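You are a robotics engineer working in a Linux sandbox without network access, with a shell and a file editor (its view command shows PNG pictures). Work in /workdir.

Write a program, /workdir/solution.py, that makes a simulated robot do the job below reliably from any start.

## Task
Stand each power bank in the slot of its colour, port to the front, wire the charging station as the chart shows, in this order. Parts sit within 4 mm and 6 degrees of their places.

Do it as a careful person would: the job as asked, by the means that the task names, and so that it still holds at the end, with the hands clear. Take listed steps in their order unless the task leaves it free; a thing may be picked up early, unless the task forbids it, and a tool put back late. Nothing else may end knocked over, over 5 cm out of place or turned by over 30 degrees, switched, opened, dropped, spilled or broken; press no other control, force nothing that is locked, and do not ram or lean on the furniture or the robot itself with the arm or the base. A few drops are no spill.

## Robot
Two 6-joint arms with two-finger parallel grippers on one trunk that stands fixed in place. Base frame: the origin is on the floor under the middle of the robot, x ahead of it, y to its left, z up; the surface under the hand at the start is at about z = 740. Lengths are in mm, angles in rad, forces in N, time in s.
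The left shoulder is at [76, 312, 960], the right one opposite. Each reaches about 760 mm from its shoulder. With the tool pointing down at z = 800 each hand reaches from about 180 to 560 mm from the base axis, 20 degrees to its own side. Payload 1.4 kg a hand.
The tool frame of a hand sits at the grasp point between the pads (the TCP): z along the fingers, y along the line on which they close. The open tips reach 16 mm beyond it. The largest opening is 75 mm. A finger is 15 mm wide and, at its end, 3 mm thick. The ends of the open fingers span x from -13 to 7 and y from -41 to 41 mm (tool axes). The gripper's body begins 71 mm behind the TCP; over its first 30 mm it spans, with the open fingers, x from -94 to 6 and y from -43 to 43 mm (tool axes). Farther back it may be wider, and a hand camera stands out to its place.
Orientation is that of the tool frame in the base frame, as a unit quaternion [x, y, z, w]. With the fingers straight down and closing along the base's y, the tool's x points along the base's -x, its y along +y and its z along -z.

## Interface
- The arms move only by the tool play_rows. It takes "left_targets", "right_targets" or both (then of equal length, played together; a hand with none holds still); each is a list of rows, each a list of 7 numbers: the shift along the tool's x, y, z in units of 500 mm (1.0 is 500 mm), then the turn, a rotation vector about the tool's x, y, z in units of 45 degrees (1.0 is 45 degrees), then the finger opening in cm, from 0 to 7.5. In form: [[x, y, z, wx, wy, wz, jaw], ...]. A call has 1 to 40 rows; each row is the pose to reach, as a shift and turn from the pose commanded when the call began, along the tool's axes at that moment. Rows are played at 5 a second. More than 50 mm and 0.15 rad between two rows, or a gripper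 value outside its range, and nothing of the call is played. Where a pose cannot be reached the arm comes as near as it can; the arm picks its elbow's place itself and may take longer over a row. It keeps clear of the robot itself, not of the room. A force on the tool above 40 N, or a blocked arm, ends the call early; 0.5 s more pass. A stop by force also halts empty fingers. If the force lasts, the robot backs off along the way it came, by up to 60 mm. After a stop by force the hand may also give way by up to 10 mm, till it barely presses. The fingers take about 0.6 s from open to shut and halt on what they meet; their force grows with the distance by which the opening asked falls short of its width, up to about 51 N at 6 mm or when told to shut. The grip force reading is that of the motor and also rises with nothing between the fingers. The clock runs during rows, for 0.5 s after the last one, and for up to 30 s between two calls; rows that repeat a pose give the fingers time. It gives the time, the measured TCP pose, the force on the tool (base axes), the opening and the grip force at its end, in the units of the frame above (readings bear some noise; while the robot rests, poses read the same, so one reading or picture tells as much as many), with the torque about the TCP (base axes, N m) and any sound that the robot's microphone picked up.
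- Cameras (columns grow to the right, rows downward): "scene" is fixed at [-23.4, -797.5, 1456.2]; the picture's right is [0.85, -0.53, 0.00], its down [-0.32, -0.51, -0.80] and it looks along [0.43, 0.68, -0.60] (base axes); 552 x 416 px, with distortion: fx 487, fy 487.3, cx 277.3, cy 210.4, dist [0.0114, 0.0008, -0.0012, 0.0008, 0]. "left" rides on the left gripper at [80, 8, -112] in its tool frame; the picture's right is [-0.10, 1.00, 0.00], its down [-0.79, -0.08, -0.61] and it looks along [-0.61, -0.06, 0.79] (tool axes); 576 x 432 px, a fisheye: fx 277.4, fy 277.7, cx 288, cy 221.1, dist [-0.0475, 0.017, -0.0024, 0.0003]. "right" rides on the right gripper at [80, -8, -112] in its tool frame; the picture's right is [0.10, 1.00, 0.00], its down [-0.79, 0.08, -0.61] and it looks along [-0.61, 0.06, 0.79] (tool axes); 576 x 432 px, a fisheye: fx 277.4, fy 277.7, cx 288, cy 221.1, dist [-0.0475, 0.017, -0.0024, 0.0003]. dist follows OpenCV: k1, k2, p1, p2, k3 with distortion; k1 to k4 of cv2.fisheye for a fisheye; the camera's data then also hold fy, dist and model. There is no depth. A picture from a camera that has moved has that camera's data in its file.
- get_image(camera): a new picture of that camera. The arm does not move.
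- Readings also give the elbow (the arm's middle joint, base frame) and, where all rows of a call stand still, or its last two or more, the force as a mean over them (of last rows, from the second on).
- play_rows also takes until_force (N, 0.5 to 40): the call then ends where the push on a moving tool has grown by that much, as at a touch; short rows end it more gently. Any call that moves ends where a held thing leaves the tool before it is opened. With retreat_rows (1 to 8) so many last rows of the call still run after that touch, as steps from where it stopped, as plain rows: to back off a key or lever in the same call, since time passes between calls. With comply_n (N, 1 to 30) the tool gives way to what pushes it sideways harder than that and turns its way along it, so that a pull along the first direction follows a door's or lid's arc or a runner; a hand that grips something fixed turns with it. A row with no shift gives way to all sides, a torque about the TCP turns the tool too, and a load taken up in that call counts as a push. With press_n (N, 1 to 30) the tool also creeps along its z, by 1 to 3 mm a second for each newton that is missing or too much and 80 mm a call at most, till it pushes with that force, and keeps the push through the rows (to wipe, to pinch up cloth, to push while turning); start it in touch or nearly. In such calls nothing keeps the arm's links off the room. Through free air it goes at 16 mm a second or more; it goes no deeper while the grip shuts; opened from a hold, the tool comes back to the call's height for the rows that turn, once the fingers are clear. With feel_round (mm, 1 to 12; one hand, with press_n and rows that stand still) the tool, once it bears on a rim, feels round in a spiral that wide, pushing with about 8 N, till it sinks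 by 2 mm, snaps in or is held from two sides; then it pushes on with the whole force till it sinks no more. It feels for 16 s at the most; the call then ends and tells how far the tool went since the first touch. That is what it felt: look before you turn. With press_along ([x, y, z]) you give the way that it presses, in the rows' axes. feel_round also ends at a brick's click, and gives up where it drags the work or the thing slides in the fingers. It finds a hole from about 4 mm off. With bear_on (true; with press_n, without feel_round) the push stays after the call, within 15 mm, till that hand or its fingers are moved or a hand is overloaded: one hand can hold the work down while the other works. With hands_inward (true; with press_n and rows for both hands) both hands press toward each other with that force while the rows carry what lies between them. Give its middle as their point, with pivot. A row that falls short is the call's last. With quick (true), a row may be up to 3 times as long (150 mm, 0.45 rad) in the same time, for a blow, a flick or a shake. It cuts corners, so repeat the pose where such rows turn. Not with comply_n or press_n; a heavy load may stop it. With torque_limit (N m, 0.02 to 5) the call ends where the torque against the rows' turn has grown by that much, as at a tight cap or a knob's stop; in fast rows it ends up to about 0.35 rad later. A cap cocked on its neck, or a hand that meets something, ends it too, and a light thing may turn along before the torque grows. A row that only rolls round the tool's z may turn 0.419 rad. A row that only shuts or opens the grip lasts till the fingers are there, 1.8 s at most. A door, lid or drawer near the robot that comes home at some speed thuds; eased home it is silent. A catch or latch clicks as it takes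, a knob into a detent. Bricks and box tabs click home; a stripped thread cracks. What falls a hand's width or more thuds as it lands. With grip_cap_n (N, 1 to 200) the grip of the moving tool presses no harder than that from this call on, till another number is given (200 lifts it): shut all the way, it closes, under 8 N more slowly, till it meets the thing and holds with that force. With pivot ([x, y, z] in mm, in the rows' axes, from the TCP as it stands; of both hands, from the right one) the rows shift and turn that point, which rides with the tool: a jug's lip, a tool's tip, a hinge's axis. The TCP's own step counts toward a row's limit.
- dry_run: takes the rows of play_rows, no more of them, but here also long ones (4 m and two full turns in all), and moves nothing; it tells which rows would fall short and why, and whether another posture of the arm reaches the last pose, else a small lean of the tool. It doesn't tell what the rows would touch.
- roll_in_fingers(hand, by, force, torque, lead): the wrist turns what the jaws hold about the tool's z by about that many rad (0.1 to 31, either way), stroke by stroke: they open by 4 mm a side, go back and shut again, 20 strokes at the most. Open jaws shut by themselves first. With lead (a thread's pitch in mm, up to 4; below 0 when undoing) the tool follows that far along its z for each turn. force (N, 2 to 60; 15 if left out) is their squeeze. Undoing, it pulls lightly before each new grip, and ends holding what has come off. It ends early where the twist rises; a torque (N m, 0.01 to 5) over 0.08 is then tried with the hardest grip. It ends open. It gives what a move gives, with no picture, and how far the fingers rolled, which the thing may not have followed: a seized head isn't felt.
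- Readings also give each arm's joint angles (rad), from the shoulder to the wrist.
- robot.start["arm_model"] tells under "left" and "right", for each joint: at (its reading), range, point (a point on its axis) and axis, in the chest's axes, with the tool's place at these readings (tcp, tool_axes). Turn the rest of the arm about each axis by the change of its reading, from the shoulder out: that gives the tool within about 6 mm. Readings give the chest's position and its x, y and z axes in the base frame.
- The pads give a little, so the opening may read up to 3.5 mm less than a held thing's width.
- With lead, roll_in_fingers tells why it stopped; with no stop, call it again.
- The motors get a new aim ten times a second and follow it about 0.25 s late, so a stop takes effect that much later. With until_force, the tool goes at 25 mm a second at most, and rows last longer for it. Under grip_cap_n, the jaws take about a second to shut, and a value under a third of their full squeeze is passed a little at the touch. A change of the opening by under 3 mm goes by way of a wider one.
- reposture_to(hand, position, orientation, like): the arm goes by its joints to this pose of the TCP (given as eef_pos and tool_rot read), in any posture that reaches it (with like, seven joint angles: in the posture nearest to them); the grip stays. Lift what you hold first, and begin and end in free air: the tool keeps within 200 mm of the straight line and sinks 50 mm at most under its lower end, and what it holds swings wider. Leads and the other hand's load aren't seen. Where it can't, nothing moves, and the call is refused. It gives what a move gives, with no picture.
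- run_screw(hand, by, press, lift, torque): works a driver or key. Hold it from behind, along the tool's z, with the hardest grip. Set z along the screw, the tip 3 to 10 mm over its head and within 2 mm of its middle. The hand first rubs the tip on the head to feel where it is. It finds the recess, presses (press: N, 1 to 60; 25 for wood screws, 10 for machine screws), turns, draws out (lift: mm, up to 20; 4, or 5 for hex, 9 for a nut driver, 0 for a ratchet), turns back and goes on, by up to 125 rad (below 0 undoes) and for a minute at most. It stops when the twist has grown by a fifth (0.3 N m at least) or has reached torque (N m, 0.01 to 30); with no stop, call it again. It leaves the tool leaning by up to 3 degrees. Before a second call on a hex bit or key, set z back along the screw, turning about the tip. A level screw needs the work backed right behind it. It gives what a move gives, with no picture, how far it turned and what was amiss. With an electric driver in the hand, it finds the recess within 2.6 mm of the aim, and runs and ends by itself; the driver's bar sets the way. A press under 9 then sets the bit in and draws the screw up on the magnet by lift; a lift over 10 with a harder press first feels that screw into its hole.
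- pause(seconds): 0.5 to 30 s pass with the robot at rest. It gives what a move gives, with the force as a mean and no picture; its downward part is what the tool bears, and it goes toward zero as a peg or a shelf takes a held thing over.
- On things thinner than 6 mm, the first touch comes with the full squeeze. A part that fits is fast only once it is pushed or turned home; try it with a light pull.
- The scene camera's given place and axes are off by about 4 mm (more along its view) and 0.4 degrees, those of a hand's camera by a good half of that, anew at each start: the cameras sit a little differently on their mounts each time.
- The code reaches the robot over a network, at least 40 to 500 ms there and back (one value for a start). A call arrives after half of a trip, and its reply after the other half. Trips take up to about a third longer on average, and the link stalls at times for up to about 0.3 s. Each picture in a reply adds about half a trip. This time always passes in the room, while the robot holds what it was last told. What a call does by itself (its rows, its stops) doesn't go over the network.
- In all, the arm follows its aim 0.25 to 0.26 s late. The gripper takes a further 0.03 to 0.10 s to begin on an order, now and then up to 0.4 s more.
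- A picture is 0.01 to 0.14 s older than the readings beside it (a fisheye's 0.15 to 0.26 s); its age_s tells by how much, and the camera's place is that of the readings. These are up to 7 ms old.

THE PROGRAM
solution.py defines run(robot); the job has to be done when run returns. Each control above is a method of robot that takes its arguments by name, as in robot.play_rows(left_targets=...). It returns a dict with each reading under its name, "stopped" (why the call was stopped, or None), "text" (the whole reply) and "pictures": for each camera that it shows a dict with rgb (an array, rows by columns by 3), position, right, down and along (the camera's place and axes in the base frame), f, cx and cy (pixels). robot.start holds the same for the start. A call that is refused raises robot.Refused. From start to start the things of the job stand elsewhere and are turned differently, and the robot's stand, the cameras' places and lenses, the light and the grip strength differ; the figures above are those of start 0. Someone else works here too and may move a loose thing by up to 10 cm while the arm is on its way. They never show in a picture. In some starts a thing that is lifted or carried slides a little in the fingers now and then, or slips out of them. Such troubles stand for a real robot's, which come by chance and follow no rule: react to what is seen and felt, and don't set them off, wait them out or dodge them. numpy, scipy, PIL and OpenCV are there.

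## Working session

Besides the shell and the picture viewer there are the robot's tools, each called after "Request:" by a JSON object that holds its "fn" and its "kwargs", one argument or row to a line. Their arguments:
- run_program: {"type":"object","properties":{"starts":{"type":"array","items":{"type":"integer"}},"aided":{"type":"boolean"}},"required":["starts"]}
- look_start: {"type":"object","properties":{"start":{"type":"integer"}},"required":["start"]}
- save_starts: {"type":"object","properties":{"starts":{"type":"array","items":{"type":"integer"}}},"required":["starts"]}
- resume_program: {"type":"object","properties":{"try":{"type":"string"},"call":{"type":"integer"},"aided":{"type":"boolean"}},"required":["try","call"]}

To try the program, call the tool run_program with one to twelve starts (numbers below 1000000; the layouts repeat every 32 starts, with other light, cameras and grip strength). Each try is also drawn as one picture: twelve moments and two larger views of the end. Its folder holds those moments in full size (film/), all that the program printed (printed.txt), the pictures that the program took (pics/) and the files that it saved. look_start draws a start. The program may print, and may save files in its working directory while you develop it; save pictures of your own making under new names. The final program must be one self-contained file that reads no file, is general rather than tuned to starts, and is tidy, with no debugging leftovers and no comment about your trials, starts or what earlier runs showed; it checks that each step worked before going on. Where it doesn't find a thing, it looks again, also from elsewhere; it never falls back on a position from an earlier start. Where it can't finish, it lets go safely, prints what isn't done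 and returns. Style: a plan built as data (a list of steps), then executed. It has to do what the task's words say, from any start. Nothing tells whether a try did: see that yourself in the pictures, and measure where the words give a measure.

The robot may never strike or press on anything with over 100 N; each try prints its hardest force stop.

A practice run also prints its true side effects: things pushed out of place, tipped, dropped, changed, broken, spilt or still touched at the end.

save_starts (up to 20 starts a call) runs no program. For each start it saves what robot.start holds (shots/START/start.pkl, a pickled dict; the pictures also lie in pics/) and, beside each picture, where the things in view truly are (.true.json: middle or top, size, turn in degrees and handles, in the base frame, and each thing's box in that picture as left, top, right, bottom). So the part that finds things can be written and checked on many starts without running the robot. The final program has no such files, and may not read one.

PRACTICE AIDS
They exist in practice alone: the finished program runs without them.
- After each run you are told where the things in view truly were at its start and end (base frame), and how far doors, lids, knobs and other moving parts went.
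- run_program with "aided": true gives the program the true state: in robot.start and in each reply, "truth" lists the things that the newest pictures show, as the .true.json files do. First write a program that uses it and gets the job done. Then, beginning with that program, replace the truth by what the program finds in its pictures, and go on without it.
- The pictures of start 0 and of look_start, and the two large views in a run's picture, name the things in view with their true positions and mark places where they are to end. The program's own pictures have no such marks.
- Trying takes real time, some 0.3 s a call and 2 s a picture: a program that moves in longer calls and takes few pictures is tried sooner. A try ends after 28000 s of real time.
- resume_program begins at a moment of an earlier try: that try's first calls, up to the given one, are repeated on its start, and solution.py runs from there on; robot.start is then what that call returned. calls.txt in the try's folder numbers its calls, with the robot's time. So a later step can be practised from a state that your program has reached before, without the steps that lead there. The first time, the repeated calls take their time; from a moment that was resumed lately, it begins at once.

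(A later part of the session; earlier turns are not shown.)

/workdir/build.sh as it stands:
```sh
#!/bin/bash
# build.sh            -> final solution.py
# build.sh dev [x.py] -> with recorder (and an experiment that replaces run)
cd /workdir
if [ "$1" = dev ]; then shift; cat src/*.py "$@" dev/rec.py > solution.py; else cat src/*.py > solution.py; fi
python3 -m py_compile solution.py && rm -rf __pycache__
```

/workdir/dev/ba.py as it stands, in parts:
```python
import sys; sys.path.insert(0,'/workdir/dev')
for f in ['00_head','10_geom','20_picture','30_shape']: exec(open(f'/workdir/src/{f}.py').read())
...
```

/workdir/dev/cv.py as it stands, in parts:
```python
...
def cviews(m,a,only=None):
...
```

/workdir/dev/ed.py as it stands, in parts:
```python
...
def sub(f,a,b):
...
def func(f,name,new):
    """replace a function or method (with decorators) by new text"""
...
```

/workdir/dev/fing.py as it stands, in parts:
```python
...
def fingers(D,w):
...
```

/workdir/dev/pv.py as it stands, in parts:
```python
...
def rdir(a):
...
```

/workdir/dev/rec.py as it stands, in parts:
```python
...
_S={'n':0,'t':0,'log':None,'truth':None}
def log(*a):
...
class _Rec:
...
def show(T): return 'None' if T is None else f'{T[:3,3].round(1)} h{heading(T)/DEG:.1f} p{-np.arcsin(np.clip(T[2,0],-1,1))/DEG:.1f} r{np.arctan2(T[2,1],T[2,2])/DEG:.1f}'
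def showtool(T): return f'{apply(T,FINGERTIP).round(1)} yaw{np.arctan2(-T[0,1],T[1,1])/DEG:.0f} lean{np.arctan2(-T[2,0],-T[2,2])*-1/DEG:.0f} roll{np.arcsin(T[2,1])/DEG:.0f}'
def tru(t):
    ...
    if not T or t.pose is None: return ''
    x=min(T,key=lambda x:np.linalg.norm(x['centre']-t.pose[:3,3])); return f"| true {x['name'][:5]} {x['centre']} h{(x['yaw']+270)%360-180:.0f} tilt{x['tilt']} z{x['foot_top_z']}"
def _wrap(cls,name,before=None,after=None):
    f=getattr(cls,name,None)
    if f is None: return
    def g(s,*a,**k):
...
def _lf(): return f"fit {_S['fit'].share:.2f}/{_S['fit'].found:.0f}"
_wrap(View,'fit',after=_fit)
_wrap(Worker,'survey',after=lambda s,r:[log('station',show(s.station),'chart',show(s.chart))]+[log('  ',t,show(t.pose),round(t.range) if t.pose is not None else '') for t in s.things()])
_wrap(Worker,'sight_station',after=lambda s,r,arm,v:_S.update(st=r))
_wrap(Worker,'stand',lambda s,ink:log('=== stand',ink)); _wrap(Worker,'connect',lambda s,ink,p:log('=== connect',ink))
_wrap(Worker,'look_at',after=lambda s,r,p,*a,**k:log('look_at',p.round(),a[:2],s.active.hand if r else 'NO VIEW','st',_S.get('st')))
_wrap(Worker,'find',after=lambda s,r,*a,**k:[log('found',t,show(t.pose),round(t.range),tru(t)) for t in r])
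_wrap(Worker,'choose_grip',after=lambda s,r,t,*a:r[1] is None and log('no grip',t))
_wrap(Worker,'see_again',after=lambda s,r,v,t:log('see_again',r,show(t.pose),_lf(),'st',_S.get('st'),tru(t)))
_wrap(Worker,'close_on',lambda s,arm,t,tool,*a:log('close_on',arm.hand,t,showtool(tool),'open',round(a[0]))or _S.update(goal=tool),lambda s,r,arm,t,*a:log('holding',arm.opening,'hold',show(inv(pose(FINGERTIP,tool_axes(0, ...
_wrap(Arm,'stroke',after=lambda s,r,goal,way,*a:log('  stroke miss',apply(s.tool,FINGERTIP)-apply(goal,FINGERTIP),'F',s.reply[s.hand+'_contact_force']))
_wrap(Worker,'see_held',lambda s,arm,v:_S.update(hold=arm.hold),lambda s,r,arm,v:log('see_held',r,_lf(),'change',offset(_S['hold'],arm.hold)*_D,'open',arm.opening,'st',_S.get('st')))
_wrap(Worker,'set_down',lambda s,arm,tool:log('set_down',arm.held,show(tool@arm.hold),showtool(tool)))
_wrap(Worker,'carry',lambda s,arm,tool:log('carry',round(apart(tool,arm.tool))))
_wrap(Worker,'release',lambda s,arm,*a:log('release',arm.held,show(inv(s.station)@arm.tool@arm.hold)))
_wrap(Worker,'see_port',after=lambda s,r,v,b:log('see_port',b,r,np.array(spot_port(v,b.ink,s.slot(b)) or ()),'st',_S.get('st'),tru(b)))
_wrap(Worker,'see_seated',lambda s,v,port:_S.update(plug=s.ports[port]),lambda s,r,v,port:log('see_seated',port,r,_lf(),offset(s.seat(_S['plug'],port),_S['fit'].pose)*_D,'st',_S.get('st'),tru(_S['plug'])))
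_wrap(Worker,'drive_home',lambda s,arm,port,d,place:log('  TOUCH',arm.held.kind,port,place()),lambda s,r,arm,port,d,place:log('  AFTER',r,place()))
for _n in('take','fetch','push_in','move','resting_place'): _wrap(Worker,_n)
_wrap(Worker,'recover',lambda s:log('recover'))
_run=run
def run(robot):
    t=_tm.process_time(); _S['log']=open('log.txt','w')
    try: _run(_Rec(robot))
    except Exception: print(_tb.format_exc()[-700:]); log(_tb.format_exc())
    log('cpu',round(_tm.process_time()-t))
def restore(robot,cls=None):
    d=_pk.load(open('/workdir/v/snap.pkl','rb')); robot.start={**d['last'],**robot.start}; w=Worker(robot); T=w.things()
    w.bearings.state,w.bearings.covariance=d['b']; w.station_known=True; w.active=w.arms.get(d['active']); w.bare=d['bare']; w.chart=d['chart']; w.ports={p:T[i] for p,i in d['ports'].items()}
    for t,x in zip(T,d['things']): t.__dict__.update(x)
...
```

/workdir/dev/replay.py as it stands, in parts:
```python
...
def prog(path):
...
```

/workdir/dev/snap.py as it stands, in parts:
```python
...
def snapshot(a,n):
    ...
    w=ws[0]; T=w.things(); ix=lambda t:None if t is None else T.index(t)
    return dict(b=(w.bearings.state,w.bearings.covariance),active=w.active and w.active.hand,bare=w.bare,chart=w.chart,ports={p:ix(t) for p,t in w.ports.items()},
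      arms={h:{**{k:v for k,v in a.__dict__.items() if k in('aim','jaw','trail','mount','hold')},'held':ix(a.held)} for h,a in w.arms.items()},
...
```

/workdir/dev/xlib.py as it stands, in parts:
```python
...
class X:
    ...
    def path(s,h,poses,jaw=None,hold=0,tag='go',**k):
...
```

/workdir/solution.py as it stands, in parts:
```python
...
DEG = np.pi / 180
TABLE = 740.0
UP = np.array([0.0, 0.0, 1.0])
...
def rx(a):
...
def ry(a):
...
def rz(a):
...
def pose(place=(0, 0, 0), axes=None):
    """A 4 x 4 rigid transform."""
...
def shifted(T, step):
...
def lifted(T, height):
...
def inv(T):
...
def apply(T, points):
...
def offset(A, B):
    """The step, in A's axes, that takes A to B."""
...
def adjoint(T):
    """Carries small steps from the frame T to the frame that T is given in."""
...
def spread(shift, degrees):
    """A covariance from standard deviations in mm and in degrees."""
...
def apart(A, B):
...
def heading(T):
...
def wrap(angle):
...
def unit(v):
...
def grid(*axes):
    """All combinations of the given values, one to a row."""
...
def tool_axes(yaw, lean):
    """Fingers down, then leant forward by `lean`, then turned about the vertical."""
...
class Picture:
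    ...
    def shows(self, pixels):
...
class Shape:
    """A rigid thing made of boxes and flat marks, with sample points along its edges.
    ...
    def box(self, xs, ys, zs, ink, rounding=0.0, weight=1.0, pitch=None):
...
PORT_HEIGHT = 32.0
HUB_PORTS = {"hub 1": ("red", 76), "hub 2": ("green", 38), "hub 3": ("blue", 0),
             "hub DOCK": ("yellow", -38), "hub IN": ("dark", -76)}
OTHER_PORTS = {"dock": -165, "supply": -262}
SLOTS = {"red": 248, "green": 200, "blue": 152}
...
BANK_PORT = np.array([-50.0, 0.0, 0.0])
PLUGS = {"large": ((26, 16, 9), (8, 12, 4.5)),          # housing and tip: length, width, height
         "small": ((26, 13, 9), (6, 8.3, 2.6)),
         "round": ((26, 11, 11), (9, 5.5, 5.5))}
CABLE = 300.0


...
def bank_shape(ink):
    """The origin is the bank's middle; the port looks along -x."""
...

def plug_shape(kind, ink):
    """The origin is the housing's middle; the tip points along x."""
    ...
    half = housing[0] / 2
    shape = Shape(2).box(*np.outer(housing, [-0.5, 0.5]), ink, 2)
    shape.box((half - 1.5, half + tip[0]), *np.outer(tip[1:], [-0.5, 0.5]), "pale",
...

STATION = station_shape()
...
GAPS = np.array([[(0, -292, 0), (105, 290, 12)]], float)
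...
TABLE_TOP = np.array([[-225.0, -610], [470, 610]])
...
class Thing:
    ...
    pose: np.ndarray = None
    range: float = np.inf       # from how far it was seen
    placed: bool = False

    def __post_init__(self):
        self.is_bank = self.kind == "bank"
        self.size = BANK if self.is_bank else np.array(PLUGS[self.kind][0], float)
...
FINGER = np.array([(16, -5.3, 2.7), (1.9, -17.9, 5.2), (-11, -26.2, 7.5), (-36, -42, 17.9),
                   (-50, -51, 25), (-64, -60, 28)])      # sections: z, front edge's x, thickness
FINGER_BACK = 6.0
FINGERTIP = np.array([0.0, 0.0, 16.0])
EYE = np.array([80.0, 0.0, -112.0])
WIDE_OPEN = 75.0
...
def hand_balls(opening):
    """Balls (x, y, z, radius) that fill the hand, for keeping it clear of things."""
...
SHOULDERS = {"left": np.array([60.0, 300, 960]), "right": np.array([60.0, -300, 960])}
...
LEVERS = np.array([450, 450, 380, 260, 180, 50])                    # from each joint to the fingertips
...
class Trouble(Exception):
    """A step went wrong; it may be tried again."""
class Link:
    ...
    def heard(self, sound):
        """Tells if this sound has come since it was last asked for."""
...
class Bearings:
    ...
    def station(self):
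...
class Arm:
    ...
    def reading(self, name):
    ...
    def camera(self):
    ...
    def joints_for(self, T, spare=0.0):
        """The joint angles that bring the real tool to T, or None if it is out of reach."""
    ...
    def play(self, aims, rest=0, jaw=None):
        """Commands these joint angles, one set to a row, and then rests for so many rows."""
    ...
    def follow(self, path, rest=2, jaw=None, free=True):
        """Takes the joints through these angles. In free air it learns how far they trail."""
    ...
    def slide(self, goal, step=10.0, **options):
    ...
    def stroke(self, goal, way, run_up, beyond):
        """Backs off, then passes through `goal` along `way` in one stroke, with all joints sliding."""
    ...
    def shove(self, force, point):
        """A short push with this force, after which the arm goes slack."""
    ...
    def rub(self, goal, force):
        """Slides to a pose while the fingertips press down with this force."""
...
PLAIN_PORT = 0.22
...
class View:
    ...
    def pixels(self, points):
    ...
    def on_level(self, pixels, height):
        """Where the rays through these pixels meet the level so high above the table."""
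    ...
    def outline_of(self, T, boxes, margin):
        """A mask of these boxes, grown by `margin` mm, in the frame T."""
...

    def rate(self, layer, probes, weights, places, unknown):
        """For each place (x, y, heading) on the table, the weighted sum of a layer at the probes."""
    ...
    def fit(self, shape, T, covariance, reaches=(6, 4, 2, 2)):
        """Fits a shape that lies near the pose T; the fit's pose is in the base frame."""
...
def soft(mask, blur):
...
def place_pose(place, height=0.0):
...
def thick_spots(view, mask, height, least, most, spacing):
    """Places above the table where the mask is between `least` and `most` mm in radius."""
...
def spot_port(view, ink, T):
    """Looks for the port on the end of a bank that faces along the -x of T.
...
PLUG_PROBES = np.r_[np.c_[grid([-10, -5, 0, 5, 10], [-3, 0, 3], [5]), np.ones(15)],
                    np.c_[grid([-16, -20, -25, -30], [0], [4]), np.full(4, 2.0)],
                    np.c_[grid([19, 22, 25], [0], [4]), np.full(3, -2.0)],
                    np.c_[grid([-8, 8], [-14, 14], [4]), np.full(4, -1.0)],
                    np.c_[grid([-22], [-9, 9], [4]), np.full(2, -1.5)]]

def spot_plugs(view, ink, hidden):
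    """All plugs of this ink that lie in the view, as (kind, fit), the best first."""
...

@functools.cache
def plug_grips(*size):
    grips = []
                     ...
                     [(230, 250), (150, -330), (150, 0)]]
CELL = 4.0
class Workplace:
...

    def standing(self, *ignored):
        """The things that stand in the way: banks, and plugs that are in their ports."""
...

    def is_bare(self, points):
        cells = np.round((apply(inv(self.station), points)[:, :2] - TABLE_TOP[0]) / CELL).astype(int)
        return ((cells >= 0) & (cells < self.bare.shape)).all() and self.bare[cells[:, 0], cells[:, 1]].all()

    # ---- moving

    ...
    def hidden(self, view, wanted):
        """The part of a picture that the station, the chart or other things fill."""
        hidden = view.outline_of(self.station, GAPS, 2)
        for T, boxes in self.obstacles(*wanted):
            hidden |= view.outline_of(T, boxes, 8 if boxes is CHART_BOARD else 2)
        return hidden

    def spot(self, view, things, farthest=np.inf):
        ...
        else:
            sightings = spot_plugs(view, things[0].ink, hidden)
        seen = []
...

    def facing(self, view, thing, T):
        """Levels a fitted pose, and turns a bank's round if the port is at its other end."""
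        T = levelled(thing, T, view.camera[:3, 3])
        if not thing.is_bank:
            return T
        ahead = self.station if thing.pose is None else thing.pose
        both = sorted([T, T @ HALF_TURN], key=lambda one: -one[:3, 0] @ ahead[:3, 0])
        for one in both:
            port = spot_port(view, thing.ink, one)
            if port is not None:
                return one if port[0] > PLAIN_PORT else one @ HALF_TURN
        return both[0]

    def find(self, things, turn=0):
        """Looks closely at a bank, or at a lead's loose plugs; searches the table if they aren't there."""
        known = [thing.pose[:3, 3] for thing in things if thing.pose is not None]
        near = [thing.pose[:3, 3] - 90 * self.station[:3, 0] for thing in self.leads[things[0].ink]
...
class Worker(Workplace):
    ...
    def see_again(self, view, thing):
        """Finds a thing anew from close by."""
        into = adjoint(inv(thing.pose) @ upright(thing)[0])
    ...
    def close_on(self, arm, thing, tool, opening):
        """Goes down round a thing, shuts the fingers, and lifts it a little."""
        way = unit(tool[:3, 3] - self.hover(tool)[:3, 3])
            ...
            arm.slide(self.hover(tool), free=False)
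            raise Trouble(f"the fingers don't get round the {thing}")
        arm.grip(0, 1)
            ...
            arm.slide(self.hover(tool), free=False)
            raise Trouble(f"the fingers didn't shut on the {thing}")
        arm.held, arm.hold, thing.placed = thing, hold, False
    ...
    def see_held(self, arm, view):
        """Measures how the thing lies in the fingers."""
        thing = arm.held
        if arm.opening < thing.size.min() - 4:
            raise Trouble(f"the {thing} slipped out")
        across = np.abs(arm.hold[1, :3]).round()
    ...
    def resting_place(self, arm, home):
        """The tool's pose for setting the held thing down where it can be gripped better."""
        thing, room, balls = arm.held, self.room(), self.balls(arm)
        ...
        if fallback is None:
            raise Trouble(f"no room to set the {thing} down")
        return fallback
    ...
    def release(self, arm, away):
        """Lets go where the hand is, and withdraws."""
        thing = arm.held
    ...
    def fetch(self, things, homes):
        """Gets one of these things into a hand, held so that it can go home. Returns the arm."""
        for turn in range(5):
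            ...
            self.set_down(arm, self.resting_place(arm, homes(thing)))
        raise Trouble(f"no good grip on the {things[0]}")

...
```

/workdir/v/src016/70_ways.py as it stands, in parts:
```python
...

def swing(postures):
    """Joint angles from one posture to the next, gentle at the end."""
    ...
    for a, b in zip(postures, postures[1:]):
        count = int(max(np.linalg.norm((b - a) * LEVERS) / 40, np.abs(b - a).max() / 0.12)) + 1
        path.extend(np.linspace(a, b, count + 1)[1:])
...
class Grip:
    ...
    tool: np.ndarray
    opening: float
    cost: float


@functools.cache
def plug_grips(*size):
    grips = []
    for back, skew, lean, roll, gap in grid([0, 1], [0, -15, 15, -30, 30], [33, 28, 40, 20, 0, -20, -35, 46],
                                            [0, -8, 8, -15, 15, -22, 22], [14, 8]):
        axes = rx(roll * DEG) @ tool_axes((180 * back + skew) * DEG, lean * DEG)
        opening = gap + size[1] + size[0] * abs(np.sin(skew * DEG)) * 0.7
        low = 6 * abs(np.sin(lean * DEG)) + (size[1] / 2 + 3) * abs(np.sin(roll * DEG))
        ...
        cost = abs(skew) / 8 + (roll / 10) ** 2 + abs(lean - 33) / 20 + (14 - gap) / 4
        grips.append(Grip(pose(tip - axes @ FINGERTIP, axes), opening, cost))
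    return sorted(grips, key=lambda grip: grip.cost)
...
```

```bash
cd /workdir; python3 - <<'E'
import sys; sys.path.insert(0,'dev')
from ed import *
func('60','spot_plugs','''
def fit_plug(view, ink, T):
    """The best (kind, fit) of a plug that lies near this pose, flat or on its edge."""
    kinds, rolls = (["round"], [0]) if ink == "dark" else (["large", "small"], [0, np.pi / 2])
    fits = [(kind, view.fit(plug_shape(kind, ink), T @ pose(axes=rx(roll)),
                            spread((4, 3, 3), (3, 6, 6)), (5, 3, 2, 2))) for kind in kinds for roll in rolls]
    return max(fits, key=lambda pair: pair[1].share - 0.1 * abs(pair[1].pose[2, 1]))


def spot_plugs(view, ink, hidden):
    """All plugs of this ink that lie in the view, as (kind, fit), the best first."""
    mask = view.masks[ink] & ~hidden
    layer = soft(mask, 0.8)
    around = grid(np.arange(-8, 9, 2), np.arange(-8, 9, 2), np.arange(0, 360, 8) * DEG)
    found = []
    for spot in thick_spots(view, mask, 5, 3.6, 13, 14)[:10]:
        places = around + np.r_[spot[:2], 0]
        scores = view.rate(layer, PLUG_PROBES[:, :3], PLUG_PROBES[:, 3], places, 0.3)
        opposite = np.cos(places[:, 2] - places[scores.argmax(), 2]) < -0.5
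        starts = [i for i in (scores.argmax(), (scores * opposite).argmax()) if scores[i] > max(12, scores.max() - 7)]
        fits = [fit_plug(view, ink, place_pose(places[i], 5)) for i in starts]
        found += [(kind, fit) for kind, fit in fits if fit.share > 0.55 and fit.found > 15]
    found.sort(key=lambda pair: -pair[1].share)
    return [(kind, fit) for i, (kind, fit) in enumerate(found)
            if all(apart(fit.pose, other.pose) > 12 for _, other in found[:i])]
''')
sub('40','def plug_shape(','@functools.cache\ndef plug_shape(')
sub('60','''    def rate(self, layer''','''    def off_table(self, station):
        """A mask of all that lies beyond the table's top."""
        low, high = TABLE_TOP
        rim = np.concatenate([np.linspace(a, b, 30) for a, b in zip(
            (low, (low[0], high[1]), high, (high[0], low[1])), ((low[0], high[1]), high, (high[0], low[1]), low))])
        mask = np.zeros(self.picture.clear.shape, np.uint8)
        rays = self.picture.rays(grid(np.arange(0, mask.shape[1], 4), np.arange(0, mask.shape[0], 4)))
        return mask

    def rate(self, layer''')
func('60','off_table','''
    def off_table(self, station):
        """A mask of all that lies beyond the table's top."""
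        rows, columns = np.mgrid[:self.picture.size[1]:4, :self.picture.size[0]:4]
        places = apply(inv(station), self.on_level(np.c_[columns.ravel(), rows.ravel()] + 1.5, 0))[:, :2]
        outside = ((places < TABLE_TOP[0] - 5) | (places > TABLE_TOP[1] - 8)).any(1) | (places[:, 1] < TABLE_TOP[0, 1] + 8)
        return cv2.resize(outside.reshape(rows.shape).astype(np.uint8), self.picture.clear.shape[::-1],
                          interpolation=cv2.INTER_NEAREST) > 0
''')
E
./build.sh; cd dev; cat > t7.py <<'E'
from cv import *
import time
m=prog('/workdir/solution.py'); np.set_printoptions(precision=0,suppress=True,linewidth=200); DEG=m.DEG
def run(a):
    L=open(rdir(a)+'/log.txt').readline(); import re
    c=re.search(r'chart \[(.*?)\] h(\S+)',L); chart=m.pose(np.array(c[1].split(),float),m.rz(float(c[2])*DEG))
    st=dict(ok=0,miss=0,fp=0,kind=0,dir=0); t0=time.time()
    for v in cviews(m,a,lambda n,d:d['hold'] is None or d['opening']>20):
        hub=[t for t in v.truth if t['name']=='hub']
        hid=v.outline_of(v.W,m.GAPS,2)|v.outline_of(v.W,m.STATION.boxes,2)|v.outline_of(v.W@chart@m.CHART_LEAN,m.CHART_BOARD,8)|v.outline_of(v.W@chart,m.CHART_FOOT,2)|v.off_table(v.W)
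        for t in v.truth:
            if 'bank' in t['name']: hid|=v.outline_of(m.pose(t['centre'],m.rz((t['yaw']+90)*DEG)),m.bank_shape('red').boxes,14)
        P=[t for t in v.truth if 'plug' in t['name']]
        near=[t for t in P if t['centre'][2]<760 and np.linalg.norm(t['centre']-v.camera[:3,3])<330 and v.picture.shows(v.pixels(np.array(t['centre'])+m.grid([-25,25],[-25,25],[0]))).all()]
        got=set()
        for ink in ('red','green','blue','yellow','dark'):
            for k,f in m.spot_plugs(v,ink,hid):
                d=[np.linalg.norm(t['centre'][:2]-f.pose[:2,3]) for t in P]; r=m.apart(f.pose,v.camera)
                if r>330: continue
                if not d or min(d)>24:
                    seated=[t for t in P if t['centre'][2]>765 and np.linalg.norm(v.pixels(np.array(t['centre'],float))-v.pixels(f.pose[:3,3]))<25]
                    if not seated and P: st['fp']+=1; print(a,v.n,'FP',ink,k,f.pose[:3,3],round(f.share,2),round(f.found),round(r))
                    continue
                t=P[int(np.argmin(d))]; got.add(id(t))
                if t['centre'][2]>765: continue
                if k!=t['name'].split()[0]: st['kind']+=1; print(a,v.n,'KIND',ink,k,round(f.share,2),round(f.found),round(r),t['centre'],t['tilt'])
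                elif abs(m.wrap(m.heading(f.pose)-(t['yaw']+90)*DEG))>20*DEG: st['dir']+=1; print(a,v.n,'DIR',ink,k,round(m.heading(f.pose)/DEG),t['yaw']+90,round(f.share,2),round(r),t['tilt'])
                else: st['ok']+=1
        for t in near:
            if id(t) not in got: st['miss']+=1; print(a,v.n,'MISS',t['name'],t['centre'],t['tilt'],round(np.linalg.norm(t['centre']-v.camera[:3,3])))
    print(a,st,round(time.time()-t0))
for a in sys.argv[1:]: run(a)
E
(python3 t7.py 16_0 16_13 > ../v/o1.txt & python3 t7.py 16_2 16_8 > ../v/o2.txt; wait); grep -h "{" ../v/o[12].txt; cat ../v/o[12].txt | grep -v "{" | cut -c1-100 | awk '{k=$1 $3 $4 $5; if(c[k]++<3) print}' | head -70
```

```text
16_0 {'ok': 55, 'miss': 10, 'fp': 12, 'kind': 4, 'dir': 2} 10
16_13 {'ok': 111, 'miss': 0, 'fp': 8, 'kind': 1, 'dir': 6} 21
16_2 {'ok': 75, 'miss': 15, 'fp': 23, 'kind': 1, 'dir': 3} 18
16_8 {'ok': 108, 'miss': 8, 'fp': 27, 'kind': 4, 'dir': 7} 14
16_0 17 MISS large plug [610.0, 252.0, 744.0] 90 315
16_0 19 MISS small plug [647.0, 269.0, 744.0] 90 316
16_0 24 MISS large plug [610.0, 252.0, 744.0] 90 314
16_0 62 MISS large plug [610.0, 252.0, 744.0] 90 299
16_0 83 MISS small plug [647.0, 269.0, 744.0] 90 329
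16_0 104 MISS small plug [647.0, 269.0, 744.0] 90 329
16_0 119 FP dark round [ 548. -438.  744.] 0.97 41 207
16_0 119 FP dark round [ 585. -422.  744.] 0.97 39 229
16_0 121 DIR yellow small -89 85.0 0.65 241 90
16_0 121 FP dark round [ 582. -424.  744.] 0.98 44 200
16_0 169 KIND yellow large 0.65 25 179 [474.0, -364.0, 744.0] 90
16_0 237 KIND red small 0.79 20 216 [298.0, 192.0, 744.0] 90
16_0 237 DIR red large 81 245.0 0.64 221 90
16_0 257 FP blue small [630. 287. 749.] 0.74 31 166
16_0 257 KIND blue small 0.69 26 170 [610.0, 252.0, 744.0] 90
16_0 263 FP blue large [629. 292. 748.] 0.6 28 175
16_0 271 FP blue small [629. 289. 749.] 0.67 26 169
16_0 280 KIND red large 0.62 26 172 [334.0, 176.0, 744.0] 90
16_13 98 FP dark round [ 723. -280.  744.] 0.98 40 328
16_13 100 DIR yellow small -93 88.0 0.74 175 90
16_13 100 FP dark round [ 721. -280.  745.] 0.98 43 245
16_13 100 FP dark round [ 758. -275.  746.] 0.96 42 273
16_13 238 DIR red small 116 -76.0 0.56 300 90
16_13 326 KIND red large 0.65 27 176 [414.0, 338.0, 744.0] 90
16_13 341 FP red small [354. 192. 744.] 0.63 26 272
16_13 343 DIR red small 72 259.0 0.68 178 90
16_13 370 DIR red small -67 269.0 0.77 190 79
16_2 4 FP yellow small [ 367. -130.  745.] 0.92 23 264
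16_2 4 MISS large plug [419.0, -96.0, 744.0] 90 285
16_2 8 KIND yellow large 0.92 47 323 [381.0, -110.0, 744.0] 90
16_2 100 MISS large plug [643.0, 300.0, 744.0] 90 319
16_2 134 MISS large plug [334.0, -247.0, 744.0] 90 329
16_2 138 DIR green large -115 51.0 0.57 330 90
16_2 150 FP dark round [680. -97. 744.] 0.96 43 236
16_2 150 FP dark round [720. -94. 744.] 0.96 44 270
16_2 152 FP dark round [721. -93. 746.] 0.98 40 206
16_2 193 FP blue small [668. 344. 743.] 0.98 44 256
16_2 193 MISS small plug [680.0, 316.0, 744.0] 90 264
16_2 195 FP blue small [676. 345. 744.] 0.99 37 187
16_2 195 FP blue large [639. 327. 744.] 0.93 36 184
16_2 195 MISS small plug [680.0, 316.0, 744.0] 90 210
16_2 197 FP blue large [633. 325. 744.] 1.0 47 178
16_2 197 FP blue small [671. 341. 743.] 0.96 35 184
16_2 197 FP blue large [665. 351. 748.] 0.72 30 172
16_2 197 MISS small plug [680.0, 316.0, 744.0] 90 204
16_2 310 DIR green small -125 51.0 0.74 175 90
16_2 329 DIR green small 104 -77.0 0.9 182 94
16_8 6 FP dark round [ 582. -425.  745.] 0.96 42 315
16_8 6 FP dark round [ 542. -413.  746.] 0.92 35 289
16_8 114 KIND green small 0.88 35 315 [314.0, -346.0, 744.0] 90
16_8 114 FP dark round [ 580. -416.  744.] 0.96 35 194
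16_8 187 KIND yellow large 0.96 50 270 [294.0, -178.0, 746.0] 92
16_8 200 DIR green large -91 104.0 0.88 329 90
16_8 210 DIR yellow small 48 230.0 0.73 182 90
16_8 216 MISS large plug [678.0, 109.0, 744.0] 90 236
16_8 216 MISS small plug [714.0, 125.0, 744.0] 90 264
16_8 218 FP blue small [661. 138. 748.] 0.75 28 169
16_8 220 FP blue small [693. 151. 746.] 0.67 26 177
16_8 220 FP blue small [662. 135. 748.] 0.61 23 175
16_8 228 MISS large plug [684.0, 109.0, 744.0] 90 243
16_8 228 MISS small plug [714.0, 125.0, 744.0] 90 266
16_8 236 MISS large plug [684.0, 109.0, 744.0] 90 240
16_8 236 MISS small plug [714.0, 125.0, 744.0] 90 263
16_8 262 DIR green small -57 203.0 0.98 151 92
16_8 264 DIR green small -56 203.0 0.9 280 92
16_8 266 DIR green small -58 203.0 0.93 194 92
16_8 266 KIND green large 0.83 39 183 [336.0, -99.0, 747.0] 92
16_8 296 DIR red small 112 -70.0 0.72 176 90
16_8 312 KIND red large 0.65 27 177 [304.0, 113.0, 744.0] 90
```

```bash
cd /workdir; python3 - <<'E'
import sys; sys.path.insert(0,'dev')
from ed import *
func('60','off_table','''
    def off_table(self, station):
        """A mask of all that lies beyond the table's top."""
        rows, columns = np.mgrid[:self.picture.size[1]:4, :self.picture.size[0]:4]
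        places = apply(inv(station), self.on_level(np.c_[columns.ravel(), rows.ravel()] + 1.5, 0))[:, :2]
        outside = ((places < TABLE_TOP[0] + (-5, 8)) | (places > TABLE_TOP[1] - 8)).any(1)
        return cv2.resize(outside.reshape(rows.shape).astype(np.uint8), self.picture.clear.shape[::-1],
                          interpolation=cv2.INTER_NEAREST) > 0
''')
func('60','fit_plug','''
def fit_plug(view, kinds, ink, T):
    """The best (kind, fit) of a plug that lies near this pose, flat or on its edge."""
    fits = [(kind, view.fit(plug_shape(kind, ink), T @ pose(axes=rx(roll)),
                            spread((4, 3, 3), (3, 6, 6)), (5, 3, 2, 2)))
            for kind in kinds for roll in (0, np.pi / 2)[:1 if kind == "round" else 2]]
    return max(fits, key=lambda pair: pair[1].share - 0.1 * abs(pair[1].pose[2, 1]))
''')
sub('60','def spot_plugs(view, ink, hidden):\n    """All plugs of this ink that','def spot_plugs(view, kinds, ink, hidden):\n    """All plugs of these kinds and this ink that')
sub('60','fit_plug(view, ink, place_pose','fit_plug(view, kinds, ink, place_pose')
sub('60','''        starts = [i for i in (scores.argmax(), (scores * opposite).argmax()) if scores[i] > max(12, scores.max() - 7)]
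        fits = [fit_plug(view, kinds, ink, place_pose(places[i], 5)) for i in starts]
''','''        fits = [fit_plug(view, kinds, ink, place_pose(places[i], 5))
                for i in (scores.argmax(), (scores * opposite).argmax()) if scores[i] > max(12, scores.max() - 7)]
''')
sub('40','''    range: float = np.inf       # from how far it was seen
    placed: bool = False
''','''    range: float = np.inf       # from how far it was seen
    placed: bool = False
    port: str = None            # of a plug: where it belongs
    port_seen: bool = False     # of a bank: whether it is known which end has the port
''')
sub('40','CABLE = 300.0\n','LEAD_SPAN = 245.0               # how far a plug trails behind the other when that is drawn along\n')
sub('40','''    shape = Shape(2).box(*np.outer(housing''','''    shape = Shape(1.6).box(*np.outer(housing''')
# ---- ways
func('70','raised','''
def leant(arm, T, most=60):
    """Joint angles for the tool at T, leant outward about its fingertips as far as that needs; or None."""
    tip = apply(T, FINGERTIP)
    out = rz(np.arctan2(*(tip - SHOULDERS[arm.hand])[1::-1]))
    for lean in range(0, most + 1, 10):
        axes = out @ ry(-lean * DEG) @ out.T @ T[:3, :3]
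        q = arm.joints_for(pose(tip - axes @ FINGERTIP, axes))
        if q is not None:
            return q
    return None


def raised(arm, q, height):
    """A posture with the fingers so much higher, leant outward and drawn in as far as that needs."""
    T, out = lifted(arm.tool_at(q), height), rz(q[0])
    for lean, inward in sorted(grid(np.arange(0, 61, 10), np.arange(-40, 201, 20)),
                               key=lambda pair: pair[0] + abs(pair[1])):
        found = arm.joints_for(pose(T[:3, 3] - inward * out[:, 0], out @ ry(-lean * DEG) @ out.T @ T[:3, :3]))
        if found is not None:
            return found
    return q
''')
sub('70','''    opening: float
    cost: float

''','''    opening: float
    spare: float                # room between each open finger and the thing
    cost: float


def fingers_on(point, axes, opening):
    """The tool's pose with the fingertips' middle over a point and their lowest corner level with it."""
    corners = grid([FINGER[0, 1], FINGER_BACK], [-opening / 2 - 3, opening / 2 + 3], [0]) @ axes.T
    return pose(point - corners[:, 2].min() * UP - axes @ FINGERTIP, axes)

''')
func('70','plug_grips','''
@functools.cache
def plug_grips(*size):
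    grips = []
    for back, skew, lean, roll, spare in grid([0, 1], [0, -15, 15, -30, 30], [33, 28, 40, 20, 0, -20, -35, 45],
                                              [0, -7, 7], [7, 4]):
        axes = rx(roll * DEG) @ tool_axes((180 * back + skew) * DEG, lean * DEG)
        opening = (2 * spare + size[1] + 12 * abs(np.sin(skew * DEG))) / np.cos(skew * DEG)
        cost = abs(skew) / 10 + abs(roll) / 4 + abs(lean - 33) / 20 + (7 - spare) / 2
        grips.append(Grip(fingers_on(np.array([-1.0, 0, -size[2] / 2]), axes, opening), opening, spare, cost))
    return sorted(grips, key=lambda grip: grip.cost)
''')
sub('70','grips.append(Grip(pose(tip - axes @ FINGERTIP, axes), opening, cost))','grips.append(Grip(pose(tip - axes @ FINGERTIP, axes), opening, gap / 2, cost))')
# ---- job
sub('80','''        hidden = view.outline_of(self.station, GAPS, 2)
''','''        hidden = view.outline_of(self.station, GAPS, 2)
        if not wanted[0].is_bank:
            hidden |= view.off_table(self.station)
''')
sub('80','spot_plugs(view, things[0].ink, hidden)','spot_plugs(view, sorted({plug.kind for plug in things}), things[0].ink, hidden)')
sub('80','''    def standing(self''','''    def port_y(self, port):
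        if port in HUB_PORTS:
            return HUB_PORTS[port][1]
        return OTHER_PORTS[port] if port in OTHER_PORTS else SLOTS[port.split()[0]]

    def mouth(self, port):
        """A frame in the mouth of a port, with x pointing into it."""
        if port.endswith("bank"):
            return self.banks[port.split()[0]].pose @ pose(BANK_PORT)
        return self.station @ pose((0, self.port_y(port), PORT_HEIGHT))

    def home(self, thing):
        return self.slot(thing) if thing.is_bank else self.mouth(thing.port) @ pose((-thing.size[0] / 2, 0, 0))

    def local(self, point):
        return apply(inv(self.station), point)

    def standing(self''')
func('80','is_bare','''
    def is_bare(self, points):
        cells = np.round((self.local(points)[:, :2] - TABLE_TOP[0]) / CELL).astype(int)
        return ((cells >= 0) & (cells < self.bare.shape)).all() and self.bare[cells[:, 0], cells[:, 1]].all()
''')
func('80','facing','''
    def facing(self, view, thing, T):
        """Levels a fitted pose, and turns a bank's round if the port is at its other end."""
        T = levelled(thing, T, view.camera[:3, 3])
        if not thing.is_bank:
            return T
        before = self.station if thing.pose is None else thing.pose
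        both = sorted([T, T @ HALF_TURN], key=lambda one: -one[:3, 0] @ before[:3, 0])
        thing.port_seen &= bool(apart(T, before) < 25 and both[0][:3, 0] @ before[:3, 0] > 0.8)
        for one in both:
            port = spot_port(view, thing.ink, one)
            if port is not None and not 0.5 * PLAIN_PORT < port[0] < 1.5 * PLAIN_PORT:
                thing.port_seen = True
                return one if port[0] > PLAIN_PORT else one @ HALF_TURN
        return both[0]
''')
func('80','look_at','''
    def look_from(self, poses, point, ignored=()):
        """Takes a picture from the first of these (arm, tool pose) that has a free view of the point."""
        room, balls, blocking = self.room(), hand_balls(WIDE_OPEN), self.room(*ignored)
        for arm, T in poses:
            ray = np.c_[np.linspace(point, apply(T, EYE), 16)[1:], np.zeros(15)]
            if arm.joints_for(T, 2 * DEG) is not None and over_table(T, balls) > 30 \\
                    and room.clearance(T, balls) > 20 and blocking.clearance(np.eye(4), ray) > 3:
                with contextlib.suppress(Trouble):
                    self.go(arm, T, jaw=WIDE_OPEN)
                    return self.look(arm)
        return None

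    def look_at(self, point, distance=230, turn=0, ignored=(), steep=False):
        """Brings the nearer camera to where it sees this point well, and takes a picture."""
        ways = sorted(grid([0, 60, 120], [-5, 10, 25, 40][not steep:], [0, -30, 30, -60, 60]),
                      key=lambda way: way[0] / 3 + way[1] + abs(way[2] - turn))
        return self.look_from(
            ((arm, viewpoint(point, bearing(arm, point) / 2 + yaw * DEG, lean * DEG, distance + farther))
             for arm in self.nearest_arms(point) for farther, lean, yaw in ways), point, ignored)

    def look_for_port(self, bank):
        """Looks at one end of a bank, to tell which of them has the port."""
        ways = sorted(grid([0, 1], [0, -20, 20, -40, 40], [30, 40, 20], [210, 270]),
                      key=lambda way: abs(way[1]) + abs(way[2] - 30) + way[3] / 4)
        middle = bank.pose[:3, 3]
        for skipped in range(2):
            poses = [(arm, viewpoint(apply(bank.pose, BANK_PORT * (1 - 2 * back)),
                                     heading(bank.pose) + (180 * back + yaw) * DEG, lean * DEG, distance))
                     for back, yaw, lean, distance in ways[24 * skipped:] for arm in self.nearest_arms(middle)]
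            view = self.look_from(poses, middle, [bank])
            if view is None or not self.spot(view, [bank]) or bank.port_seen:
                return
''')
sub('70','def leant(arm','''def bearing(arm, point):
    return np.arctan2(*(point - SHOULDERS[arm.hand])[1::-1])


def leant(arm''')
sub('70','out = rz(np.arctan2(*(tip - SHOULDERS[arm.hand])[1::-1]))','out = rz(bearing(arm, tip))')
func('80','find','''
    def find(self, wanted, turn=0):
        """Looks closely at a bank or at loose plugs of a lead; searches the table if they aren't there.

        Returns those of the wanted things that it saw.
        """
        first = wanted[0]
        things = wanted if first.is_bank else [plug for plug in self.leads[first.ink] if not plug.placed]
        things = wanted + [thing for thing in things if thing not in wanted]
        known = [self.place_of(thing) for thing in things if self.place_of(thing) is not None]
        if not first.is_bank and self.partner(first).placed:
            known.append(self.partner(first).pose[:3, 3] * [1, 1, 0] + TABLE * UP - 90 * self.station[:3, 0])
        spots = sorted(apply(self.station, np.c_[SEARCH_SPOTS, np.zeros(len(SEARCH_SPOTS))]),
                       key=lambda spot: np.linalg.norm(spot - (known + [self.station[:3, 3]])[0]))
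        looks = [(place, 230 if first.pose is not None else 280, turn) for place in known[:1]]
        looks += [(place, 300, turn + 40) for place in known] + [(spot, 300, yaw) for yaw in (turn, -50) for spot in spots]
        for place, distance, yaw in looks:
            view = self.look_at(place, distance, yaw, things)
            seen = [] if view is None else self.spot(view, things)
            if seen and not any(thing in wanted and thing.range < 330 for thing in seen):
                nearer = min(seen, key=lambda thing: thing not in wanted)
                view = self.look_at(nearer.pose[:3, 3], 230 if nearer in wanted else 300, turn - 30, things)
                seen = seen if view is None else self.spot(view, things)
            if any(thing in wanted for thing in seen):
                return [thing for thing in seen if thing in wanted]
        raise Trouble(f"the {first} wasn't found")
''')
sub('80','''    def port_y(self''','''    def place_of(self, thing):
        return self.last_places.get(thing) if thing.pose is None else thing.pose[:3, 3]

    def lose(self, thing, place):
        """Notes that a thing now lies somewhere near this place."""
        thing.pose, self.last_places[thing] = None, np.r_[place[:2], TABLE]

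    def port_y(self''')
E
cat > src/85_hands.py <<'E'
# ---------------------------------------------------------------- taking up, carrying and setting down

HOVER = 45.0
REGRIP = 6.0                    # what a grip costs more if the thing must be set down again
HANGING = 345.0                 # a lead hangs clear of the table from a plug that is held so high
LAYING = [(0, 295), (70, 275), (140, 230), (195, 165), (230, 95), (245, 50)]        # distance gone, height
RESTING_PLACES = grid(np.arange(-170, 200, 22), np.arange(-520, 521, 22), np.arange(-180, 180, 15) * DEG)


def hover(tool):
    return shifted(tool, HOVER * unit(UP - tool[:3, 2]))


def tool_yaw(tool):
    return np.arctan2(-tool[0, 1], tool[1, 1])


class Handler(Workplace):
    """Gets a bank or a plug into a hand, held so that it can go home."""

    def __init__(self, robot):
        super().__init__(robot)
        self.tangled = set()            # the inks of leads that have fallen

    # ---- which grips lead home

    def tool_at_home(self, arm, thing, hold):
        """The tool's pose with the thing at home (a plug: either way up), if the hand can be there."""
        home = self.home(thing)
        for T in (home, home @ pose(axes=rx(np.pi)))[:1 if thing.is_bank else 2]:
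            tool = T @ inv(hold)
            start = lifted(tool, 45) if thing.is_bank else shifted(tool, -45 * T[:3, 0])
            lean = np.arctan2(tool[:3, 2] @ home[:3, 0], -tool[2, 2]) / DEG
            along = apply(inv(home) @ tool, FINGERTIP)[0]
            fits = -20 < lean < 45 if thing.is_bank else 24 < lean < 47 and -13 < along < 2 + (lean - 33) / 2
            if fits and abs(tool[2, 1]) < 0.1 \
                    and all(arm.joints_for(one, 2 * DEG) is not None for one in (tool, start)):
                return tool
        return None

    def turn_home(self, thing, T):
        """How far a thing at T must turn to go home. A plug must not put a loop into a lead that has no slack."""
        local = inv(self.station) @ T
        if thing.is_bank or not self.partner(thing).placed:
            return -heading(local)
        anchor = self.port_y(self.partner(thing).port)
        span = self.port_y(thing.port) - anchor
        if abs(span) < 140:
            return -heading(local)
        chord = np.arctan2(local[1, 3] - anchor, local[0, 3] + 20) % (2 * np.pi)
        likeliest = chord + (-50 if thing.kind == "small" else 50) * DEG         # by the bend that a lead keeps
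        return 2 * np.pi * (span < 0) - likeliest - wrap(heading(local) - likeliest)

    def choose_grip(self, thing, T=None, most=np.inf):
        """The best (cost, arm, grip) for a thing, if it lay at T."""
        T = thing.pose if T is None else T
        frame, size = upright(thing, T)
        room, best = self.room(thing), (most, None, None)
        unwound = abs(self.turn_home(thing, T)) <= np.pi
        for rank, arm in enumerate(self.nearest_arms((frame[:3, 3] + self.home(thing)[:3, 3]) / 2)):
            for grip in (bank_grips if thing.is_bank else plug_grips)(*size):
                cost, tool = grip.cost + 0.5 * rank, frame @ grip.tool
                if cost >= best[0]:
                    break
                if arm.joints_for(tool, 2 * DEG) is None:
                    continue
                if not unwound or self.tool_at_home(arm, thing, squared(inv(tool) @ T)) is None:
                    cost += REGRIP
                if cost >= best[0] or arm.joints_for(hover(tool)) is None:
                    continue
                balls = hand_balls(grip.opening)
                gap = min(room.clearance(tool, balls), room.clearance(hover(tool), balls))
                cost += max(0, 8 - gap) / 2
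                if gap > 2 and over_table(tool, balls[balls[:, 3] > 0]) > 8 and cost < best[0]:
                    best = cost, arm, grip
        return best

    # ---- taking up

    def fetch(self, things):
        """Gets one of these things into a hand, held so that it can go home. Returns the arm."""
        for turn in range(8):
            seen = self.find(things, (0, 30, -30)[turn % 3])
            thing = min(seen, key=lambda one: self.choose_grip(one)[0])
            if thing.is_bank and not thing.port_seen:
                self.look_for_port(thing)
            if self.choose_grip(thing)[1] is None:
                self.draw_out(thing)
                continue
            arm = self.take(thing)
            if arm is not None:
                if abs(self.turn_home(thing, thing.pose)) <= np.pi \
                        and self.tool_at_home(arm, thing, arm.hold) is not None:
                    return arm
                self.set_down(arm)
        raise Trouble(f"no good grip on the {things[0]}")

    def take(self, thing):
        """Picks up a thing that has just been seen. Returns the arm, or None if the thing is gone."""
        for again in range(4):
            _, arm, grip = self.choose_grip(thing)
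            if arm is None:
                return None
            before = upright(thing)[0]
            self.go(arm, hover(before @ grip.tool), jaw=grip.opening)
            if not self.see_again(self.look(arm), thing):
                return None
            frame = upright(thing)[0]
            change = offset(before, frame) / (1 + again / 2)
            if np.linalg.norm(change[:3]) < 10 and np.linalg.norm(change[3:]) < 12 * DEG \
                    and arm.joints_for(frame @ grip.tool) is not None:
                self.close_on(arm, thing, grip)
                return arm
        return None

    def see_again(self, view, thing):
        """Finds a thing anew from close by."""
        into = adjoint(inv(thing.pose) @ upright(thing)[0])
        doubt = spread((5, 5, 1), (1, 1, 5)) if thing.is_bank else spread((4, 4, 1), (2, 3, 5))
        fit = view.fit(thing.shape, thing.pose, into @ doubt @ into.T, (10, 7, 4, 2, 2)[not thing.is_bank:])
        if fit.share > 0.75 and fit.found > 15:
            thing.pose = self.facing(view, thing, fit.pose)
            return True
        return thing in self.spot(view, [thing])

    def close_on(self, arm, thing, grip):
        """Goes down round a thing, shuts the fingers, and lifts it a little."""
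        frame, size = upright(thing)
        tool = goal = frame @ grip.tool
        way = unit(tool[:3, 3] - hover(tool)[:3, 3])
        allowed = (8, grip.spare - 1, 6) if thing.is_bank else (3.5, grip.spare - 1, 3.5)
        for _ in range(3):
            arm.stroke(goal, way, 30, 0 if thing.is_bank else 2.5)
            miss = apply(arm.tool, FINGERTIP) - apply(tool, FINGERTIP)
            if (np.abs(miss @ frame[:3, :3]) < allowed).all():
                break
            goal = shifted(goal, -0.5 * np.clip(miss, -4, 4))
        else:
            arm.slide(hover(tool), free=False)
            raise Trouble(f"the fingers don't get round the {thing}")
        arm.grip(0, 1)
        if not -2.7 < arm.opening - size[1] < (1.5 if thing.is_bank else 0.5):
            arm.grip(grip.opening, 1)
            arm.slide(hover(tool), free=False)
            raise Trouble(f"the fingers didn't shut on the {thing}")
        arm.held, arm.hold, thing.placed = thing, squared(inv(arm.tool) @ thing.pose), False
        arm.slide(lifted(arm.tool, 12) if thing.is_bank else hover(tool), 8, free=False, rest=0)

    def see_held(self, arm, view):
        """Measures how the thing lies in the fingers."""
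        thing = arm.held
        if arm.opening < thing.size.min() - 4:
            raise Trouble(f"the {thing} slipped out")
        across = np.abs(arm.hold[1, :3]).round()
        for slack in (1, 3):
            doubt = spread(np.where(across, 0.3, slack * np.array([3, 1, 1])), np.where(across, 3 * slack, 0.4))
            fit = view.fit(thing.shape, arm.tool @ arm.hold, doubt, (4 * slack, 3, 2, 2))
            if fit.share > 0.65 and fit.found > 7:
                arm.hold = inv(arm.tool) @ fit.pose
                return True
        return False

    def draw_out(self, plug):
        """Presses the fingertips on a plug that can't be gripped, and draws it to where it can."""
        if plug.is_bank:
            raise Trouble(f"no way to grip the {plug}")
        arm, axes, step = self.way_to_draw(plug)

        def touching():
            frame, size = upright(plug)
            return fingers_on(frame[:3, 3] + size[2] / 2 * UP - 2 * unit(step), axes, 6)

        self.go(arm, hover(touching()), jaw=6)
        if self.see_again(self.look(arm), plug):
            tool = touching()
            arm.stroke(tool, unit(tool[:3, 3] - hover(tool)[:3, 3]), 30, 1)
            arm.rub(shifted(tool, step), 4)
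            arm.slide(hover(shifted(tool, step)), free=False)
            self.lose(plug, plug.pose[:3, 3] + step)

    def way_to_draw(self, plug):
        """The arm, the tool's axes and the step for drawing a plug to where it can be gripped."""
        frame, size = upright(plug)
        top, room, balls = frame[:3, 3] + size[2] / 2 * UP, self.room(plug), hand_balls(6)
        steps = [length * rz(turn * DEG)[:, 0] for length, turn in grid([50, 80, 110, 140], np.arange(0, 360, 20))]
        steps = [step for step in steps if self.local(top + step)[0] > -180 and room.clearance(
            np.eye(4), np.c_[np.linspace(top + step / 4, top + step, 6), np.full(6, 10)]) > 0]
        costs = [self.choose_grip(plug, shifted(plug.pose, step), 4)[0] + np.linalg.norm(step) / 80 for step in steps]
        ways = sorted(grid([20, 35, 45, 0, -20], [0, -25, 25, -50, 50]), key=lambda way: abs(way[0] - 20) + abs(way[1]))
        for step in np.array(steps)[np.argsort(costs)]:
            for arm in self.nearest_arms(top):
                for lean, yaw in ways:
                    axes = tool_axes(bearing(arm, top) + yaw * DEG, lean * DEG)
                    tool = fingers_on(top - 2 * unit(step), axes, 6)
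                    poses = [hover(tool), tool, shifted(tool, step / 2), shifted(tool, step), hover(shifted(tool, step))]
                    if unit(step) @ axes[:, 2] < 0.1 and all(arm.joints_for(T, DEG) is not None for T in poses) \
                            and min(room.clearance(T, balls) for T in poses) > 3:
                        return arm, axes, step
        raise Trouble(f"no way to get at the {plug}")

    # ---- carrying

    def carry(self, arm, tool):
        """Takes the held thing to a pose. A lead's loose end is drawn along, or else lifted and laid down."""
        thing, goal = arm.held, (tool @ arm.hold)[:3, 3]
        if not thing.is_bank and not self.partner(thing).placed:
            end = self.trailing(arm, goal)
            if end is None or thing.ink in self.tangled:
                end = self.lay(arm, tool)
            self.lose(self.partner(thing), end)
        self.go(arm, tool)

    def is_crowded(self, point):
        """Tells if a place on the table is under the bow of a wired lead, or too near the ports."""
        x, y, _ = self.local(point)
        bows = [[self.port_y(plug.port) for plug in lead] for lead in self.leads.values()
                if all(plug.placed for plug in lead)]
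        return any(np.hypot((y - (a + b) / 2) / (abs(a - b) / 2 + 30), x / 175) < 1 for a, b in bows)

    def trailing(self, arm, goal):
        """Where the loose end comes to lie if the held plug is drawn to `goal`; None if that won't do."""
        end, room = self.place_of(self.partner(arm.held)), self.room()
        if end is None:
            return None
        for point in np.linspace((arm.tool @ arm.hold)[:3, 3], goal, 12)[1:] * [1, 1, 0] + end[2] * UP:
            span = np.linalg.norm(end - point)
            end = point + (end - point) * min(1, LEAD_SPAN / span)
            cable = np.linspace(point, end, 12)[:1 if span < LEAD_SPAN else 11]
            if room.clearance(np.eye(4), np.c_[cable, np.full(len(cable), 5)]) < 0:
                return None
        return None if self.is_crowded(end) else end

    def lay(self, arm, tool):
        """Lifts a lead till it hangs, and lays it out toward this pose. Returns where its loose end lands."""
        plug, room, balls = arm.held, self.room(), self.balls(arm)
        side = 1 if plug.ink in self.banks and plug.kind == "large" else -1
        goal = self.local((tool @ arm.hold)[:3, 3])
        landing = apply(self.station, (-130, goal[1] + side * LAYING[-1][0], 0))
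        along = -side * self.station[:3, 1]
        turn = wrap(np.arctan2(along[1], along[0]) - heading(tool @ arm.hold))
        postures = []
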